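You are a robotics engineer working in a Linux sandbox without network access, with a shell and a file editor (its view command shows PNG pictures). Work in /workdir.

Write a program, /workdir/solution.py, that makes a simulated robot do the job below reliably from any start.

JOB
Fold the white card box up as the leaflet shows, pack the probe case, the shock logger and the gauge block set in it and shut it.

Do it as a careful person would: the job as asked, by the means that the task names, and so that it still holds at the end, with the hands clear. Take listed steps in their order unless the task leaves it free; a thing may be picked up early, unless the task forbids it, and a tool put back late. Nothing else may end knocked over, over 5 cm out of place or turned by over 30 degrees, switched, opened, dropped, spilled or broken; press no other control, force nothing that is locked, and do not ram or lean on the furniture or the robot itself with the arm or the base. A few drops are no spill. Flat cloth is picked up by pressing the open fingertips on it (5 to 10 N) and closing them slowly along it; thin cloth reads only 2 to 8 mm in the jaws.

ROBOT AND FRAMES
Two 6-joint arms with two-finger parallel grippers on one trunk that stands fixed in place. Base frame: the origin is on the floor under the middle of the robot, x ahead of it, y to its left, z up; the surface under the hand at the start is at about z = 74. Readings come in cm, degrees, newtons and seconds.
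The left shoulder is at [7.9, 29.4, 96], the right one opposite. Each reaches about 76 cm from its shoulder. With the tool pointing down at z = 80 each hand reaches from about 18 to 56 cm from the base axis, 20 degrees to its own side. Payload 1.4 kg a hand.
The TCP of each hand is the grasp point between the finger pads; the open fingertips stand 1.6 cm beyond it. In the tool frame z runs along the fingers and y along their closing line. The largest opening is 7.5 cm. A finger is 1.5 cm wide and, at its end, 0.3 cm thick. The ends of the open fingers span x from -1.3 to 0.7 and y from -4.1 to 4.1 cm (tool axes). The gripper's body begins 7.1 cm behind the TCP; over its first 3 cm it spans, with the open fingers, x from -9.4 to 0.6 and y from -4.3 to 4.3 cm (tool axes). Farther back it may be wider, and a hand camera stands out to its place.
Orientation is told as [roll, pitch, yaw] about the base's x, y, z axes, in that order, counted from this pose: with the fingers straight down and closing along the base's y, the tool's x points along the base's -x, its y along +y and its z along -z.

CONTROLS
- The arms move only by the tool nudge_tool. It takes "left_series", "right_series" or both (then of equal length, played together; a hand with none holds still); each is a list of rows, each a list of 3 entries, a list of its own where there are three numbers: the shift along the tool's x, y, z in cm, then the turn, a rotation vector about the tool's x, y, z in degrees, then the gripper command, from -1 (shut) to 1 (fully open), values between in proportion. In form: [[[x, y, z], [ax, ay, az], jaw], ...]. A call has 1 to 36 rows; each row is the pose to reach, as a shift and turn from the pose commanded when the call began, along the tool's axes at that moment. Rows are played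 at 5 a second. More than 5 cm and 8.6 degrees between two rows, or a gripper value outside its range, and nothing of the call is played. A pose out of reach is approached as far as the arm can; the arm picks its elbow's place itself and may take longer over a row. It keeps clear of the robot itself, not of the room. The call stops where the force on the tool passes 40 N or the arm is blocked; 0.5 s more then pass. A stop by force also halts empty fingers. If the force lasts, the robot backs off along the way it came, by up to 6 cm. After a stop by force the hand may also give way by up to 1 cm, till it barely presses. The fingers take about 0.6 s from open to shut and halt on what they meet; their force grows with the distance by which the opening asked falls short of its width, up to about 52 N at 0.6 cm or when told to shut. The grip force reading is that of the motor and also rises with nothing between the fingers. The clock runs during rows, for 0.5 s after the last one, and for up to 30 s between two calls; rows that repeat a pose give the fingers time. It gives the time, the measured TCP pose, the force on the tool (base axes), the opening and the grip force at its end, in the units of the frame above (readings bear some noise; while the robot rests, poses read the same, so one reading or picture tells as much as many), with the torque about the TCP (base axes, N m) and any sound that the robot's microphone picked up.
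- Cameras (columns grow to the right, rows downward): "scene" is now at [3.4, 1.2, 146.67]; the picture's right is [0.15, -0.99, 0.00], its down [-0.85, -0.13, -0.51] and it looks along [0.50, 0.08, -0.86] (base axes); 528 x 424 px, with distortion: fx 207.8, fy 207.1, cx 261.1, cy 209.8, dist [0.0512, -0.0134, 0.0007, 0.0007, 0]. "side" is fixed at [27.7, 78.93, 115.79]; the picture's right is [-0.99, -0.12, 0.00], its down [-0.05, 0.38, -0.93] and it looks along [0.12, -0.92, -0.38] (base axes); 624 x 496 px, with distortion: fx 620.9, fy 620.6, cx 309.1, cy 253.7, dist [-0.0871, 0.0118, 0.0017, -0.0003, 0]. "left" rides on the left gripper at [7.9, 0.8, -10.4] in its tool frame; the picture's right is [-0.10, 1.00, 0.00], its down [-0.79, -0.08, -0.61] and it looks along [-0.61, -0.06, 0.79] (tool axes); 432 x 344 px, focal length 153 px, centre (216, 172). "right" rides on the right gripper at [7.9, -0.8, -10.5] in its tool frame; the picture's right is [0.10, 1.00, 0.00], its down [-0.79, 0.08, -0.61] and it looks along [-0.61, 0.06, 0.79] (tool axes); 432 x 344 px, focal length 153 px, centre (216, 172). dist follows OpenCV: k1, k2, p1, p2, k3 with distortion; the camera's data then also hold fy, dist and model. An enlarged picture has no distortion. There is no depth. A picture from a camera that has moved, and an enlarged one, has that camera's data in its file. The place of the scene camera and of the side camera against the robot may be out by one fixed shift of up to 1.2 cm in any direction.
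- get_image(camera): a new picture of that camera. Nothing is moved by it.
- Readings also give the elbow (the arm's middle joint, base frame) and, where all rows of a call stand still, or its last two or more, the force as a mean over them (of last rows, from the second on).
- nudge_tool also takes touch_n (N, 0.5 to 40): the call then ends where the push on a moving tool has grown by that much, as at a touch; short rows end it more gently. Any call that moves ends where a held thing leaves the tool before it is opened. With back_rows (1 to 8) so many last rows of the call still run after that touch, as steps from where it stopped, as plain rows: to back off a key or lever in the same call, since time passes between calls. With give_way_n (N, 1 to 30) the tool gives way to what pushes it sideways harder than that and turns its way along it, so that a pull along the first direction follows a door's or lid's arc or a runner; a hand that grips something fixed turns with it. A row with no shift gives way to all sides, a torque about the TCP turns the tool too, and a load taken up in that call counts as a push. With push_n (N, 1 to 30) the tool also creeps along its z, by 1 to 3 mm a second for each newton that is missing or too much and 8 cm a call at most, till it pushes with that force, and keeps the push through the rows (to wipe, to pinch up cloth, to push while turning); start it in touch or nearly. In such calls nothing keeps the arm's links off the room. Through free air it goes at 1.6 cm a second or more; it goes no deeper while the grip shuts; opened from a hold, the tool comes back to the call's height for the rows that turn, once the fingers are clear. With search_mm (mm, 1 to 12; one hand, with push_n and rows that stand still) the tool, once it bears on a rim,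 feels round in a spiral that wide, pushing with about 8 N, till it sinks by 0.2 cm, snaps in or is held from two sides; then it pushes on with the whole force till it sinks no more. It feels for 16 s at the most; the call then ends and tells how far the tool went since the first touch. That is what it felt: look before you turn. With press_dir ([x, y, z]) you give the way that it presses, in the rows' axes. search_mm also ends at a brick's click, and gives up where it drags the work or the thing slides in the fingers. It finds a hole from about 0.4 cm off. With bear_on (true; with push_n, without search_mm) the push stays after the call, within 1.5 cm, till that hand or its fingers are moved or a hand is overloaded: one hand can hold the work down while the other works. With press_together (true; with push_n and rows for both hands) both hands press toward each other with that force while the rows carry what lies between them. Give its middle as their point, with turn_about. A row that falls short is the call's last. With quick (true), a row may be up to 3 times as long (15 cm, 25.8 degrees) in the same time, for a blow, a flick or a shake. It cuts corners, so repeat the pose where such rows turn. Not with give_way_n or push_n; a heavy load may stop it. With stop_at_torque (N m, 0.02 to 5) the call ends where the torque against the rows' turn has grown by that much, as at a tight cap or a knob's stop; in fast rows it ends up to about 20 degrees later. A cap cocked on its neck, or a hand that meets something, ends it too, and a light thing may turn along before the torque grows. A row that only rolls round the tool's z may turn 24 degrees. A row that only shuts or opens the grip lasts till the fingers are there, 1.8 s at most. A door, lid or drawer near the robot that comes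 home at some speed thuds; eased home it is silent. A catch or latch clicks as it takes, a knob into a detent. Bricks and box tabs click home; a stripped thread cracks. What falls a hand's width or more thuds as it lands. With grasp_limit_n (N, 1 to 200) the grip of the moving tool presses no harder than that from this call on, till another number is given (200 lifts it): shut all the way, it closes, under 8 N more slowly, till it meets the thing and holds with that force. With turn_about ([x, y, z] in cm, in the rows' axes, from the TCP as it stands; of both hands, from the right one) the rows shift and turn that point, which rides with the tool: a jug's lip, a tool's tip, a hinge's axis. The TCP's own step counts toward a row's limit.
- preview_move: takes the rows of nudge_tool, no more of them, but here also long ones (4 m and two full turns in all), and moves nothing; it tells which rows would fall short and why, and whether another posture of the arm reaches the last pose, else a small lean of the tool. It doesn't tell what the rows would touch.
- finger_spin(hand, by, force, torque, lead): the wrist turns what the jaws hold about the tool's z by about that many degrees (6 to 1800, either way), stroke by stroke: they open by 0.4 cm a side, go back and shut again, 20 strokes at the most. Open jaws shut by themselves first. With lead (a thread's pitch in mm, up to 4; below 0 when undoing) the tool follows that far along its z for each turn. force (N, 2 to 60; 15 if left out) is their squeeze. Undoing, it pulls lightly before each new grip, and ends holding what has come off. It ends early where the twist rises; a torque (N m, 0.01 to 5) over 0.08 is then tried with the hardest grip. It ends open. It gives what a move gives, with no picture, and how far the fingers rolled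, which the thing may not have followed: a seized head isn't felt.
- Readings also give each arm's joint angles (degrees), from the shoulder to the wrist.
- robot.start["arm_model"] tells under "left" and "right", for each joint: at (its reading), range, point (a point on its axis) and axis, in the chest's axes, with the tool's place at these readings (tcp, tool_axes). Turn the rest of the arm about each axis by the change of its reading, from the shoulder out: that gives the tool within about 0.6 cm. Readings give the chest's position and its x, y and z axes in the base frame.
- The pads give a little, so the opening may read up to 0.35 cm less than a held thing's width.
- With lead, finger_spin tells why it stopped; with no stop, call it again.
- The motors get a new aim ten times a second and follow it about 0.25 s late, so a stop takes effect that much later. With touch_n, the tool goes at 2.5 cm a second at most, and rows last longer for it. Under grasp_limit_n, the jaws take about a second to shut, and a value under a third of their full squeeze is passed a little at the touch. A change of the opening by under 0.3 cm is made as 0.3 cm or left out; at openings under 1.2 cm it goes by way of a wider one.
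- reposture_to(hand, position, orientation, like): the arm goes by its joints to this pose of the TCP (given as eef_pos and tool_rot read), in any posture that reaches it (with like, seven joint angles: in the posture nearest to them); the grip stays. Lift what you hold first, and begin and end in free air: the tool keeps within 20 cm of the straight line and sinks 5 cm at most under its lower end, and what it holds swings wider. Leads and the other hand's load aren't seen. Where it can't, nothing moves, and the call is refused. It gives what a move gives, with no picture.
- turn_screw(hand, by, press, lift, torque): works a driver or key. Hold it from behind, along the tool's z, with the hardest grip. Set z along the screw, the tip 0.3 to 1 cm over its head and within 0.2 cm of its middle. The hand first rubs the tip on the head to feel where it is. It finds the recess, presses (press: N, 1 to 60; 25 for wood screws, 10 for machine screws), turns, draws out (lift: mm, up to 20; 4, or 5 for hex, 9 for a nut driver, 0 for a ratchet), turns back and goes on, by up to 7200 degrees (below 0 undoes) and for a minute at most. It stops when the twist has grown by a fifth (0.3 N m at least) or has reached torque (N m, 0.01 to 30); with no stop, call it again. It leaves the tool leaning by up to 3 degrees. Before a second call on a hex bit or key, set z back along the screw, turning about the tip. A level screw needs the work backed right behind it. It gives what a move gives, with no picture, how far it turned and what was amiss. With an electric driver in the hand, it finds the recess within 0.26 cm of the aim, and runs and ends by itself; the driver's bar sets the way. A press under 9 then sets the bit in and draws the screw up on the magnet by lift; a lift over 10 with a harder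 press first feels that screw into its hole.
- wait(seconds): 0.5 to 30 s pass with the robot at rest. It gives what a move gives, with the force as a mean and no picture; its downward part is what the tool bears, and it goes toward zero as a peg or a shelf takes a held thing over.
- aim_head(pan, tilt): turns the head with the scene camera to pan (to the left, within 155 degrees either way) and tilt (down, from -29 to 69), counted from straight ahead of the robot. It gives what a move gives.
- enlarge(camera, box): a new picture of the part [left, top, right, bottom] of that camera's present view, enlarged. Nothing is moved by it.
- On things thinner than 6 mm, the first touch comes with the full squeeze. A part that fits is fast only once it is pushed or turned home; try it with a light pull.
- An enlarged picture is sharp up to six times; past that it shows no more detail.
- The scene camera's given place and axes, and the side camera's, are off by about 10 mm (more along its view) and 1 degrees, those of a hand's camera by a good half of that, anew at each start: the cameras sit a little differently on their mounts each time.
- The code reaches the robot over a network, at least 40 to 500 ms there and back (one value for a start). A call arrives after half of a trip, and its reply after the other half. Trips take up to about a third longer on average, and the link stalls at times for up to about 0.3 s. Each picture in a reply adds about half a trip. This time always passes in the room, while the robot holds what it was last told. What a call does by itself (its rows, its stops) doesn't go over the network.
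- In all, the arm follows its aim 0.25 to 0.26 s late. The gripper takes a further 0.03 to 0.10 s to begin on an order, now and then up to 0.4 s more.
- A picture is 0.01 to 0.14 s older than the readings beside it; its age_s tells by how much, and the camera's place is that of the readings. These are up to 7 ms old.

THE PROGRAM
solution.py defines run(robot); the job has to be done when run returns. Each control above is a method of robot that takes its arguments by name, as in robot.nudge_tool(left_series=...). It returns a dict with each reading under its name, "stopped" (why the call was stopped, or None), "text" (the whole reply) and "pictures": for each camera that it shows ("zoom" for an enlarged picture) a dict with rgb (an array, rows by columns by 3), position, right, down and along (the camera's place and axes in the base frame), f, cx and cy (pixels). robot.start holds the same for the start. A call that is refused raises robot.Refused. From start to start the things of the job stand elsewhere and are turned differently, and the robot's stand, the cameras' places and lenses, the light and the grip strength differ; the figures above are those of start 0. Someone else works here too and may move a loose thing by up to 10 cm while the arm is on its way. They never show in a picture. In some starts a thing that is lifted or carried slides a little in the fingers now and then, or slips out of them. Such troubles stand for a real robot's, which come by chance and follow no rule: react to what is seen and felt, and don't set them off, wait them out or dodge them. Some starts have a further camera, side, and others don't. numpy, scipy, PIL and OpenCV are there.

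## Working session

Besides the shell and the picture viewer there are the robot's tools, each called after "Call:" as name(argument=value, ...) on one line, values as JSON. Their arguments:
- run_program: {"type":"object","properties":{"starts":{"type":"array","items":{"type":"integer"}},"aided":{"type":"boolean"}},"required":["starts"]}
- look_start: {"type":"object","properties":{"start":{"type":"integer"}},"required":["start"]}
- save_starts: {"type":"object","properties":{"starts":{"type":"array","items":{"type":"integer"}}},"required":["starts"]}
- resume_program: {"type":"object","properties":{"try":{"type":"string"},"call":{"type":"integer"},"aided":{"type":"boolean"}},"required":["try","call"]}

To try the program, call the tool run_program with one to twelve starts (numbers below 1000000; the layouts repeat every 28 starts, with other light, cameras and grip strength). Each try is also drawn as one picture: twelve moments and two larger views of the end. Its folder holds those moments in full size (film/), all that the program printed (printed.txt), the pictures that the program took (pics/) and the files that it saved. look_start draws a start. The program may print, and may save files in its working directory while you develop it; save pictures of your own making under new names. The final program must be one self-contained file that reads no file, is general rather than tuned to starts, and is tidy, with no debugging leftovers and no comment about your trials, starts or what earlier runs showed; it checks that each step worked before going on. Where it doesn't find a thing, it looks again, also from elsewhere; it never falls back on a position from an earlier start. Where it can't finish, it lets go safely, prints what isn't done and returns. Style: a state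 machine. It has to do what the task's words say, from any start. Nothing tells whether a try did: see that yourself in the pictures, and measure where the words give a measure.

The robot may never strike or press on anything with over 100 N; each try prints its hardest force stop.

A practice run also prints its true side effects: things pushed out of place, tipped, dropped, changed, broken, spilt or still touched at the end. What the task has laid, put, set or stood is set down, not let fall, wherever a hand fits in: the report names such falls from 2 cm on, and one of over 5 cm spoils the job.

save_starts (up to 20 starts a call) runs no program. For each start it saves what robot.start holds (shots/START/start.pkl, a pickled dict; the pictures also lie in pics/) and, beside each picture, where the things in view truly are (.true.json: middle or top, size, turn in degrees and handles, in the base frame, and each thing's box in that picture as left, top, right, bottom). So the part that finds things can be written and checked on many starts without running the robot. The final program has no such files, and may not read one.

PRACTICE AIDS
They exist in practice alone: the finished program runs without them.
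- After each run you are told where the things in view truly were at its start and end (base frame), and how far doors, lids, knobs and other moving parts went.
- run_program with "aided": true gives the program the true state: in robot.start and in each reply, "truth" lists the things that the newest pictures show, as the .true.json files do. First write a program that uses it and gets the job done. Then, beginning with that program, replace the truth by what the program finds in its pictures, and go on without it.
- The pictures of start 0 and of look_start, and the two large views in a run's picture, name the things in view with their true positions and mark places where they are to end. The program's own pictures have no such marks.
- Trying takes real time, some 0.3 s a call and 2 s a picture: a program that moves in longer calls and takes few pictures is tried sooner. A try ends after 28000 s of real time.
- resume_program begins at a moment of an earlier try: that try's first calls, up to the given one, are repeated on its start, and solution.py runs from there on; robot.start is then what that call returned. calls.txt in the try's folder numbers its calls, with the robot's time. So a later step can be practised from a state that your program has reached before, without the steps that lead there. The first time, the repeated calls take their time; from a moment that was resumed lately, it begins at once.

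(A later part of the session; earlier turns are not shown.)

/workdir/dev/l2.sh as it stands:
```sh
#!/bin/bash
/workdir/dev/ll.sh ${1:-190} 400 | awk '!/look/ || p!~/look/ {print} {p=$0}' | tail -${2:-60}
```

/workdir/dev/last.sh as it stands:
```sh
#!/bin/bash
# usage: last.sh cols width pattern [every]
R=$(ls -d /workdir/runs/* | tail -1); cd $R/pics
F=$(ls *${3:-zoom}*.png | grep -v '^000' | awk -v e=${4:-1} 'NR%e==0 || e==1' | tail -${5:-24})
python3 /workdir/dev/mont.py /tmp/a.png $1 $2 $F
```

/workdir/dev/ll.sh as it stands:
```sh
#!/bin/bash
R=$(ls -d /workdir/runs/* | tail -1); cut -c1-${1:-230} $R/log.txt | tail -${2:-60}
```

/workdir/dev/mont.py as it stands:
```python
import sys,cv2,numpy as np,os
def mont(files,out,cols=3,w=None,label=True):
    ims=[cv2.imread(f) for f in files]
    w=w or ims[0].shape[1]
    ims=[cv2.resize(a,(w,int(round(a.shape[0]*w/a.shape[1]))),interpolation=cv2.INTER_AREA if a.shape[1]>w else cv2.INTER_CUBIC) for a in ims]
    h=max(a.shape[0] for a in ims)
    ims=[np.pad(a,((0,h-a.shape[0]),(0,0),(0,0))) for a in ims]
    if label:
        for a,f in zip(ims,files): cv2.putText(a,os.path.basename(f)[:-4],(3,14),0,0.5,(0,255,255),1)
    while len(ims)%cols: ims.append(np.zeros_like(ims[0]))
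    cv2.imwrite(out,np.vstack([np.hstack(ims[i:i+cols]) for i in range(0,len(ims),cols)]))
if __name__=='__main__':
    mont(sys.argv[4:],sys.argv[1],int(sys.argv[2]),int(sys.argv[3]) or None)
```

Call:
resume_program(try="044_start0", call=194, aided=true)

```text
start 0: the program ran to its end; ended at 457 s after 64 calls; force stops 0; side effects: cal box is still touched; cal box front is still touched; cal box roll is still touched; cal box inner is still touched; picture: runs/045_start0/film.png
truly, at the start (base frame, cm): white card box middle [39.1, -13.5, 74.1], turned 180.0 degrees; probe case middle [40.9, 23.1, 75.4], turned -91.0 degrees; white card box inside top [39.1, -13.7, 74.3], turned 180.0 degrees; shock logger middle [33.2, 22.9, 75.4], turned -84.0 degrees; gauge block set middle [48.6, 23.4, 75.3], turned -86.0 degrees; white card box right front ear middle [27.6, -2.6, 74.1], turned to -0.0 degrees (shut 90.0, open 0.0); white card box right side middle [27.5, -13.4, 74.1], turned to 0.0 degrees (shut 90.0, open 0.0); white card box front wall middle [39.2, -2.9, 74.1], turned to -0.0 degrees (shut 90.0, open 0.0); white card box wall top middle [39.2, -0.1, 74.1], turned to -0.0 degrees (shut 90.0, open 0.0); goods tray middle [40.9, 23.1, 74.5], turned -88.0 degrees; white card box inner wall middle [39.2, 2.7, 74.1], turned to 0.0 degrees (shut 90.0, open 0.0); white card box right back ear middle [27.4, -24.0, 74.1], turned to 0.0 degrees (shut 90.0, open 0.0); white card box back wall middle [39.0, -24.1, 74.1], turned to -0.0 degrees (shut 90.0, open 0.0); white card box left front ear middle [50.8, -2.8, 74.1], turned to -0.0 degrees (shut 90.0, open 0.0); white card box left side middle [50.7, -13.6, 74.1], turned to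 0.0 degrees (shut 90.0, open 0.0); white card box right lid wing middle [28.3, -34.4, 74.1], turned to 0.0 degrees (shut 90.0, open 0.0)
truly, at the end (base frame, cm): white card box middle [41.4, -16.5, 75.5], turned 178.0 degrees; probe case middle [40.9, 23.1, 75.4], turned -91.0 degrees; white card box inside top [41.4, -16.7, 75.6], turned 178.0 degrees; shock logger middle [33.2, 22.9, 75.4], turned -84.0 degrees; gauge block set middle [48.6, 23.4, 75.3], turned -86.0 degrees; white card box inner wall middle [41.6, -9.1, 81.5], turned to 117.8 degrees (shut 90.0, open 0.0); white card box wall top middle [41.7, -6.8, 81.5], turned to -1.9 degrees (shut 90.0, open 0.0); white card box front wall middle [41.7, -7.7, 78.8], turned to 65.0 degrees (shut 90.0, open 0.0); white card box back wall middle [41.0, -27.1, 74.3], turned to 2.5 degrees (shut 90.0, open 0.0); white card box right front ear middle [35.0, -10.1, 78.8], turned to 115.6 degrees (shut 90.0, open 0.0); white card box left front ear middle [48.2, -10.6, 78.8], turned to 116.3 degrees (shut 90.0, open 0.0); white card box left back ear middle [50.3, -27.6, 76.7], turned to -0.0 degrees (shut 90.0, open 0.0); white card box left side middle [50.6, -17.1, 78.0], turned to 87.8 degrees (shut 90.0, open 0.0); white card box right back ear middle [31.8, -27.0, 76.7], turned to -0.6 degrees (shut 90.0, open 0.0); white card box right side middle [32.1, -16.5, 78.0], turned to 87.8 degrees (shut 90.0, open 0.0); white card box lid middle [40.7, -37.2, 74.1], turned to 4.5 degrees (shut 90.0, open 0.0)
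truly, parts that move: white card box right front ear turns from 90 (shut) to 0 (open) degrees: -0 at the start, -0 to 128.2 on the way, 115.6 at the end; white card box right side turns from 90 (shut) to 0 (open) degrees: 0 at the start, 0 to 92.5 on the way, 87.8 at the end; white card box front wall turns from 90 (shut) to 0 (open) degrees: -0 at the start, -0 to 91.1 on the way, 65 at the end; white card box wall top turns from 90 (shut) to 0 (open) degrees: -0 at the start, -17.5 to 26.7 on the way, -1.9 at the end; white card box inner wall turns from 90 (shut) to 0 (open) degrees: 0 at the start, 0 to 128 on the way, 117.8 at the end; white card box right back ear turns from 90 (shut) to 0 (open) degrees: 0 at the start, -0.7 to 0 on the way, -0.6 at the end; white card box back wall turns from 90 (shut) to 0 (open) degrees: -0 at the start, -0 to 2.5 on the way, 2.5 at the end; white card box left front ear turns from 90 (shut) to 0 (open) degrees: -0 at the start, -0 to 128.9 on the way, 116.3 at the end
```

```bash
cd /workdir && dev/l2.sh 170 70; dev/last.sh 4 300 zoom 1 12
```

```text
386 #196 look l m0.66/156 box 41.3 -16.9 y89 t0 (+0.3 -0.2 +0)| F=25 T=24 I=43 s+=75 fe+=77 s-=72 fe-=71
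       miss [-0.4 -0.2  0.9] push [0. 0. 0.]
       miss [-0.3 -0.2  0.5] push [0.9 0.8 2.6]
       miss [-0.1 -0.2  0.3] push [1.2 1.1 3.9]
       miss [-0.7 -0.3  0.7] push [1.2 1.1 3.9]
       miss [-0.4 -0.3  0.4] push [-0.4  0.8  4.3]
       miss [-0.3 -0.2  0.3] push [-1.5  0.3  4.1]
       miss [-0.2 -0.2  0.1] push [-2.4 -0.2  4. ]
       miss [ 0.   0.3 -0.4] push [-3.5 -0.8  3.3]
       miss [ 0.5  0.7 -0.9] push [-4.3 -0.9  2.2]
       miss [ 0.5  0.6 -0.9] push [-3.3  0.   1.6]
       miss [ 0.5  0.4 -0.8] push [-2.4  0.7  0.8]
405 #212 raised l tips [7.9 0.3 5.2] [ 3.8  0.5 11.5] w7.5 g0 F[ 2 -1  2]  F=91(25) T=20(24) I=39(43) s+=74 fe+=99(77) s-=72 fe-=101(71)
== checkpoint raised call 212
       miss [ 0.4  0.4 -0.7] push [-1.7  1.  -0.1]
       miss [ 0.3  0.4 -0.7] push [-0.9  1.4 -0.8]
       miss [-0.6 -1.   1.5] push [-0.5  1.7 -1.6]
       miss [-0.7 -1.   1.5] push [-0.4  1.2  0.8]
       miss [-1.4 -1.2  1.8] push [-0.7  0.5  3.1]
       miss [-1.4 -1.2  1.8] push [-5.5 -1.6  3.4]
       miss [-1.3 -1.1  1.8] push [-7.1 -2.5  2.7]
415 #220 above l tips [10.2  1.6  2.4] [7.8 1.4 6.3] w4.6 g44 F[10  3  0]  F=41(25) T=-13(24) I=120(43) s+=74 fe+=77 s-=73 fe-=76(71)
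       miss [-0.5 -0.9  1. ] push [-7.1 -2.5  2.7]
       miss [-0.6 -0.9  1. ] push [-6.6 -3.1  3.3]
       miss [-0.6 -0.8  1.1] push [-6.2 -3.5  3.7]
       miss [-0.6 -0.8  1. ] push [-5.9 -3.7  4. ]
421 #225 h75 [5.9 1.  6.7] l tips [9.7 1.6 3.1] [6.4 1.5 5.9] w4.3 g50 F[ 6  4 -6]  F=54(25) T=-17(24) I=128(43) s+=79(75) fe+=100(77) s-=78(72) fe-=101(71)
       miss [-0.2 -0.8 -0.1] push [-5.9 -3.7  4. ]
       miss [-0.3 -0.7  0. ] push [-6.3 -4.6  1.7]
       miss [-0.4 -0.6  0.3] push [-6.3 -4.9 -0. ]
426 #229 h95 [5.8 1.  5.9] l tips [9.7 1.5 3.4] [6.1 1.4 5.7] w4.3 g49 F[ 3  2 -1]  F=59(25) T=-14(24) I=126(43) s+=82(75) fe+=110(77) s-=81(72) fe-=111(71)
       miss [-0.1 -0.6  0.2] push [-6.3 -4.9 -0. ]
       miss [-0.2 -0.4  0.1] push [-6.  -5.3 -0.5]
       miss [-0.3 -0.4  0.2] push [-5.9 -5.3 -1. ]
429 #233 h110 [6.  1.  5.2] l tips [9.8 1.3 3. ] [6.1 1.2 5.3] w4.3 g48 F[7 7 2]  F=61(25) T=-13(24) I=126(43) s+=83(75) fe+=112(77) s-=82(72) fe-=113(71)
       miss [-0.  -0.5 -0.3] push [-5.9 -5.3 -1. ]
       miss [-0.1 -0.5 -0.2] push [-5.5 -5.3 -2.4]
       miss [-0.2 -0.4 -0.2] push [-5.3 -5.  -3.3]
       miss [-0.1 -0.5 -0.2] push [-5.1 -4.7 -3.9]
434 #238 h125 [6.2 1.  4.6] l tips [9.7 1.3 3. ] [6.  1.3 5.2] w4.3 g48 F[3 3 5]  F=61(25) T=-11(24) I=125(43) s+=84(75) fe+=114(77) s-=84(72) fe-=115(71)
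       miss [ 0.2 -0.5 -0.5] push [-4.9 -4.5 -4.4]
       miss [ 0.2 -0.5 -0.5] push [-4.3 -4.5 -5. ]
       miss [ 0.1 -0.5 -0.5] push [-3.9 -4.5 -5.4]
438 #242 h140 [6.3 1.  3.9] l tips [9.6 1.3 3. ] [5.7 1.3 4.8] w4.3 g47 F[6 7 7]  F=67(25) T=-9(24) I=124(43) s+=88(75) fe+=121(77) s-=88(72) fe-=122(71)
       miss [ 0.7 -0.5 -0.8] push [-3.9 -4.5 -5.4]
       miss [ 0.5 -0.3 -0.8] push [-2.9 -4.5 -5.9]
       miss [ 0.5 -0.3 -0.8] push [-2.4 -4.3 -6.3]
442 #246 h155 [6.6 1.  3.3] l tips [9.4 1.5 3.1] [5.3 1.4 4.5] w4.3 g48 F[8 8 8]  F=72(25) T=-8(24) I=122(43) s+=92(75) fe+=128(77) s-=92(72) fe-=128(71)
       miss [ 0.9 -0.2 -1.2] push [-2.4 -4.3 -6.3]
       miss [ 0.8 -0.2 -0.9] push [-1.5 -4.  -6.8]
       miss [ 0.8 -0.  -0.9] push [-0.7 -3.9 -7. ]
       miss [ 0.7 -0.  -0.8] push [-0.1 -3.6 -7.1]
448 #251 h168 [7.  1.  2.9] l tips [9.5 1.6 3.1] [5.1 1.5 4. ] w4.5 g52 F[7 6 8]  F=72(25) T=-2(24) I=117(43) s+=92(75) fe+=128(77) s-=92(72) fe-=129(71)
       miss [ 0.8  0.1 -1.1] push [-0.1 -3.6 -7.1]
       miss [ 0.8  0.  -1. ] push [ 0.2 -3.2 -7.3]
450 #254 h180 [7.4 1.  2.6] l tips [9.5 1.5 3. ] [5.2 1.4 4. ] w4.5 g52 F[ 7  8 10]  F=72(25) T=-2(24) I=117(43) s+=92(75) fe+=128(77) s-=92(72) fe-=129(71)
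453 #256 shut l tips [9.3 1.7 3.1] [4.9 1.7 4.1] w4.5 g52 F[4 1 5]  F=73(25) T=-2(24) I=117(43) s+=92(75) fe+=128(77) s-=92(72) fe-=129(71)
== checkpoint shut call 256
456 #258 free l tips [9.5 1.5 5.7] [5.1 1.4 6.7] w4.5 g52 F[-7 -4 -9]  F=65(25) T=-2(24) I=118(43) L=4(0) s+=88(75) fe+=116(77) s-=88(72) fe-=116(71)
== checkpoint front call 258
```

View /tmp/a.png

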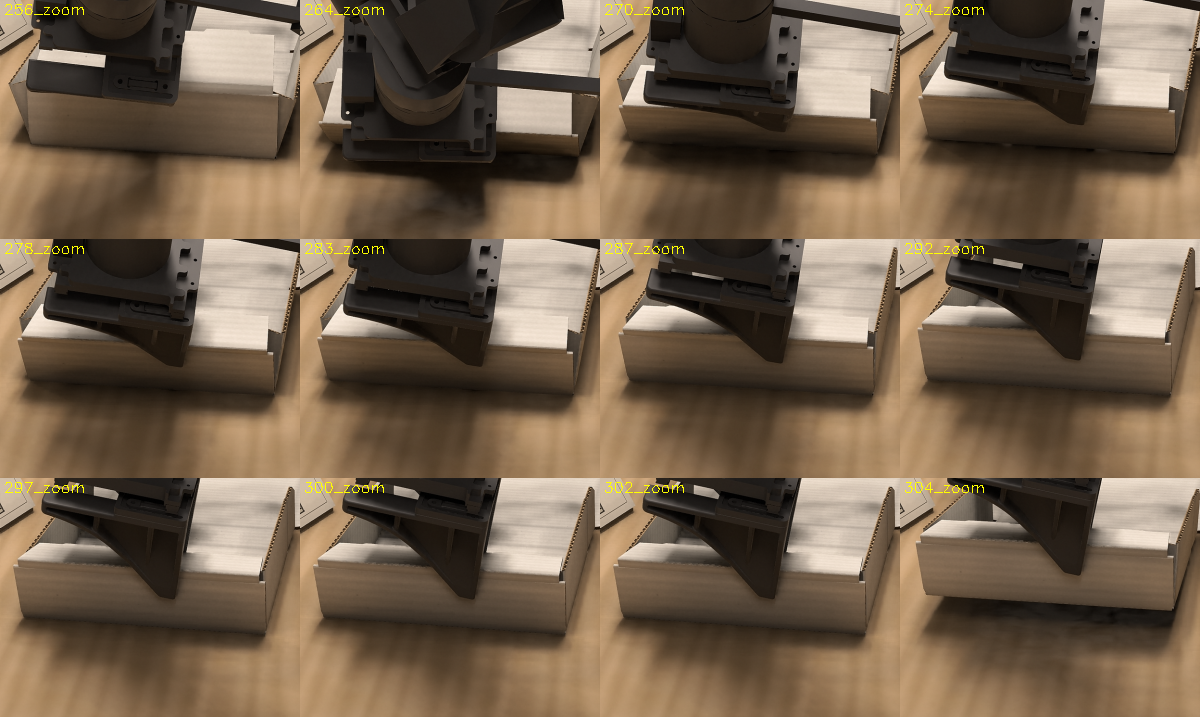

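```bash
cd /workdir && wc -l src/*.py dev/*.py dev/*.sh
```

```text
  124 src/a_geom.py
  139 src/b_blank.py
  315 src/c_vision.py
  221 src/d_rig.py
  278 src/e_fold.py
    9 dev/base0.py
  108 dev/lib.py
   13 dev/mont.py
   24 dev/vis.py
   17 dev/vtest.py
   82 dev/x.py
    6 dev/build.sh
    2 dev/l2.sh
    5 dev/last.sh
    2 dev/ll.sh
 1345 total
```

```bash
cd /workdir && cat src/a_geom.py src/b_blank.py
```

```text
import cv2
import numpy as np
from scipy.spatial.transform import Rotation

UP = np.array([0.0, 0.0, 1.0])
TOOL_DOWN = np.diag([-1.0, 1.0, -1.0])


# ---------------------------------------------------------------- geometry

def vec(*values):
    return np.array(values, float)


def unit(v):
    v = np.asarray(v, float)
    return v / np.linalg.norm(v)


def sind(a):
    return np.sin(np.radians(a))


def cosd(a):
    return np.cos(np.radians(a))


def wrap(a):
    return (a + 180.0) % 360.0 - 180.0


def rot(axis, degrees):
    x, y, z = unit(axis)
    k = np.array([[0, -z, y], [z, 0, -x], [-y, x, 0]])
    return np.eye(3) + sind(degrees) * k + (1 - cosd(degrees)) * k @ k


def rotvec(matrix):
    return Rotation.from_matrix(matrix).as_rotvec(degrees=True)


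def rigid(turn=None, shift=(0, 0, 0)):
    pose = np.eye(4)
    if turn is not None:
        pose[:3, :3] = turn
    pose[:3, 3] = shift
    return pose


def turn_about(point, axis, degrees):
    turn = rot(axis, degrees)
    return rigid(turn, np.asarray(point, float) - turn @ point)


def inverse(pose):
    return rigid(pose[:3, :3].T, -pose[:3, :3].T @ pose[:3, 3])


def apply(pose, points):
    return np.asarray(points, float) @ pose[:3, :3].T + pose[:3, 3]


def planar(x, y, z, yaw):
    return rigid(rot(UP, yaw), (x, y, z))


def blend(a, b, share):
    turn = Rotation.from_rotvec(share * rotvec(a[:3, :3].T @ b[:3, :3]), degrees=True)
    return rigid(a[:3, :3] @ turn.as_matrix(), a[:3, 3] + share * (b[:3, 3] - a[:3, 3]))


def gap(a, b):
    """Distance (cm) and angle (degrees) between two poses."""
    return np.linalg.norm(a[:3, 3] - b[:3, 3]), np.linalg.norm(rotvec(a[:3, :3].T @ b[:3, :3]))


def from_reading(position, rpy):
    return rigid(Rotation.from_euler("xyz", rpy, degrees=True).as_matrix() @ TOOL_DOWN, position)


def to_rpy(pose):
    return Rotation.from_matrix(pose[:3, :3] @ TOOL_DOWN).as_euler("xyz", degrees=True)


class Chain:
    """Kinematics of one arm, from the model that the robot gives."""

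    JOINTS = [0, 1, 3, 4, 5, 6]

    def __init__(self, model, chest):
        self.zero = np.array(model["at"])[self.JOINTS]
        self.limits = np.array(model["range"])[self.JOINTS]
        self.points = apply(chest, np.array(model["point"])[self.JOINTS])
        self.axes = np.array([chest[:3, :3] @ unit(model["axis"][j]) for j in self.JOINTS])
        u, _, v = np.linalg.svd(np.array(model["tool_axes"]).T)
        self.tool = chest @ rigid(u @ v, model["tcp"])

    def forward(self, q):
        """Tool pose, and a point and the direction of each joint's axis."""
        pose, points, axes = np.eye(4), [], []
        for point, axis, angle in zip(self.points, self.axes, q - self.zero):
            points.append(apply(pose, point))
            axes.append(pose[:3, :3] @ axis)
            pose = pose @ turn_about(point, axis, angle)
        return pose @ self.tool, np.array(points), np.array(axes)

    def solve(self, goal, q, limited=True):
        """Joint angles for a tool pose, and by how much (cm) they miss it."""
        q = np.array(q, float)
        for _ in range(40):
            pose, points, axes = self.forward(q)
            error = np.r_[goal[:3, 3] - pose[:3, 3],
                          20 * np.radians(rotvec(goal[:3, :3] @ pose[:3, :3].T))]
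            if error @ error < 1e-4:
                break
            jac = np.vstack([np.cross(axes, pose[:3, 3] - points).T, 20 * axes.T])
            step = np.degrees(jac.T @ np.linalg.solve(jac @ jac.T + 0.5 * np.eye(6), error))
            moved = q + step * min(1.0, 25 / np.abs(step).max())
            moved = np.clip(moved, *self.limits.T) if limited else moved
            if np.abs(moved - q).max() < 1e-3:
                break
            q = moved
        return q, np.linalg.norm(error)


# ---------------------------------------------------------------- the card blank
# Box frame: origin under the floor's middle, x toward the front wall, z up.

CARD = 0.3
FLOOR_X, FLOOR_Y = 8.16, 9.15
WALL = 4.9
EAR_X = 7.82
TOP_X, INNER_X, INNER_END = 13.07, 13.76, 18.3
LID_X, FLAP_X, FLAP_END = -13.06, -28.35, -32.4
WING_Y, WING_END = 8.73, 12.8


def rectangle(x0, x1, y0, y1):
    return [(x0, y0), (x1, y0), (x1, y1), (x0, y1)]


def mirrored(half):
    return half + [(x, -y) for x, y in reversed(half)]


def blank_panels():
    """name: (parent, a point on its crease, the way it extends from there, convex outlines)."""
    tab = [(INNER_END - 0.1, 3.3), (18.6, 3.5), (18.6, 6.5), (INNER_END - 0.1, 6.7)]
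    panels = {
        "floor": (None, (0, 0), (1, 0), [rectangle(-FLOOR_X, FLOOR_X, -FLOOR_Y, FLOOR_Y)]),
        "front": ("floor", (FLOOR_X, 0), (1, 0), [rectangle(FLOOR_X, TOP_X, -FLOOR_Y, FLOOR_Y)]),
        "top": ("front", (TOP_X, 0), (1, 0), [rectangle(TOP_X, INNER_X, -8.7, 8.7)]),
        "inner": ("top", (INNER_X, 0), (1, 0),
                  [mirrored([(INNER_X, 8.7), (INNER_END, 8.5)]), tab, [(x, -y) for x, y in tab]]),
        "back": ("floor", (-FLOOR_X, 0), (-1, 0), [rectangle(LID_X, -FLOOR_X, -FLOOR_Y, FLOOR_Y)]),
        "lid": ("back", (LID_X, 0), (-1, 0), [rectangle(FLAP_X, LID_X, -WING_Y, WING_Y)]),
        "flap": ("lid", (FLAP_X, 0), (-1, 0), [mirrored([(FLAP_X, 8.15), (FLAP_END, 7.0)])]),
    }
    rim = FLOOR_Y + WALL
    sided = {
        "side": ("floor", (0, FLOOR_Y), (0, 1), rectangle(-EAR_X, EAR_X, FLOOR_Y, rim)),
        "front ear": ("side", (EAR_X, 0), (1, 0),
                      [(EAR_X, 9.38), (13.7, 9.38), (13.7, 12.72), (11.6, 13.82), (EAR_X, 13.82)]),
        "back ear": ("side", (-EAR_X, 0), (-1, 0),
                     [(-EAR_X, 9.38), (-13.38, 9.38), (-13.38, 12.78), (-11.35, 13.82), (-EAR_X, 13.82)]),
        "wing": ("lid", (0, WING_Y), (0, 1),
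                 [(-13.6, WING_Y), (-13.82, 9.54), (-14.35, 10.36), (-15.25, 11.17), (-16.45, 11.99),
                  (-18.0, WING_END), (-26.0, WING_END), (-27.6, WING_Y)]),
    }
    for mark, s in (("+", 1), ("-", -1)):
        for name, (parent, (px, py), (dx, dy), outline) in sided.items():
            parent += mark if parent == "side" else ""
            panels[name + mark] = (parent, (px, s * py), (dx, s * dy), [[(x, s * y) for x, y in outline]])
    return panels


PANELS = blank_panels()
HINGES = [name for name in PANELS if name != "floor"]
SLOTS = [rectangle(7.22, 7.68, 3.2, 6.8), rectangle(7.22, 7.68, -6.8, -3.2)]


def crease(name):
    """A point on a panel's crease and the axis about which it rises, on the flat blank."""
    _, (px, py), (dx, dy), _ = PANELS[name]
    return vec(px, py, CARD / 2), vec(dy, -dx, 0)


def lineage(name):
    return [] if name == "floor" else [name] + lineage(PANELS[name][0])


def riders(name):
    return [n for n in HINGES if name in lineage(n)]


def panel_poses(angles):
    """Where each panel of the flat blank has gone in the box frame, for these crease angles."""
    poses = {"floor": np.eye(4)}
    for name in HINGES:
        poses[name] = poses[PANELS[name][0]] @ turn_about(*crease(name), angles[name])
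    return poses


class Piece:
    """A convex slab of a panel, as half spaces; its cut faces are dark, its creases white."""

    def __init__(self, panel, outline):
        corners = np.array(outline, float)
        following = np.roll(corners, -1, axis=0)
        if np.sum(corners[:, 0] * following[:, 1] - corners[:, 1] * following[:, 0]) < 0:
            corners = corners[::-1]
            following = np.roll(corners, -1, axis=0)
        self.panel, self.corners, self.following = panel, corners, following
        along = following - corners
        outward = np.c_[along[:, 1], -along[:, 0]] / np.linalg.norm(along, axis=1)[:, None]
        self.normals = np.vstack([np.c_[outward, np.zeros(len(corners))], UP, -UP])
        self.offsets = np.r_[np.sum(outward * corners, axis=1), CARD, 0.0]
        joints = [n for n in HINGES if panel in (n, PANELS[n][0])]
        folded = [any(np.abs((np.array([a, b]) - PANELS[n][1]) @ PANELS[n][2]).max() < 0.02 for n in joints)
                  for a, b in zip(corners, following)]
        self.white = np.r_[folded, True, True].astype(bool)


PIECES = [Piece(name, outline) for name, (_, _, _, outlines) in PANELS.items() for outline in outlines]
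SLOT_PIECES = [Piece("floor", outline) for outline in SLOTS]


def edge_samples(spacing):
    """Points along all outlines on the flat blank: panel, point, direction of the edge."""
    names, points, ways = [], [], []
    for piece in PIECES + SLOT_PIECES:
        for a, b in zip(piece.corners, piece.following):
            count = int(np.linalg.norm(b - a) / spacing)
            for share in (np.arange(count) + 0.5) / max(count, 1):
                names.append(piece.panel)
                points.append(np.r_[a + share * (b - a), CARD])
                ways.append(np.r_[unit(b - a), 0.0])
    return np.array(names), np.array(points), np.array(ways)


def cast(poses, origin, rays):
    """Depth at which each ray meets the card (inf if it does not) and its whiteness (nan in shade)."""
    depth, white = np.full(len(rays), np.inf), np.zeros(len(rays), np.float32)
    rays = rays.astype(np.float32)
    for piece in PIECES:
        pose = poses[piece.panel]
        start = apply(inverse(pose), origin)
        slope = (piece.normals @ pose[:3, :3].T).astype(np.float32) @ rays.T
        slope[slope == 0] = 1e-9
        reach = (piece.offsets - piece.normals @ start).astype(np.float32)[:, None] / slope
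        entering = np.where(slope < 0, reach, -np.inf)
        enter = entering.max(axis=0)
        hit = np.flatnonzero((enter < np.where(slope > 0, reach, np.inf).min(axis=0))
                             & (enter > 0) & (enter < depth))
        depth[hit] = enter[hit]
        shade = piece.white & (piece.normals @ pose[2, :3] < -0.1)
        white[hit] = np.where(shade, np.nan, piece.white)[entering[:, hit].argmax(axis=0)]
        if piece.panel == "floor":
            spot = start + enter[hit, None] * (rays[hit] @ pose[:3, :3])
            for slot in SLOT_PIECES:
                white[hit[np.all(spot @ slot.normals[:-2].T < slot.offsets[:-2], axis=1)]] = 0
    return depth, white
```

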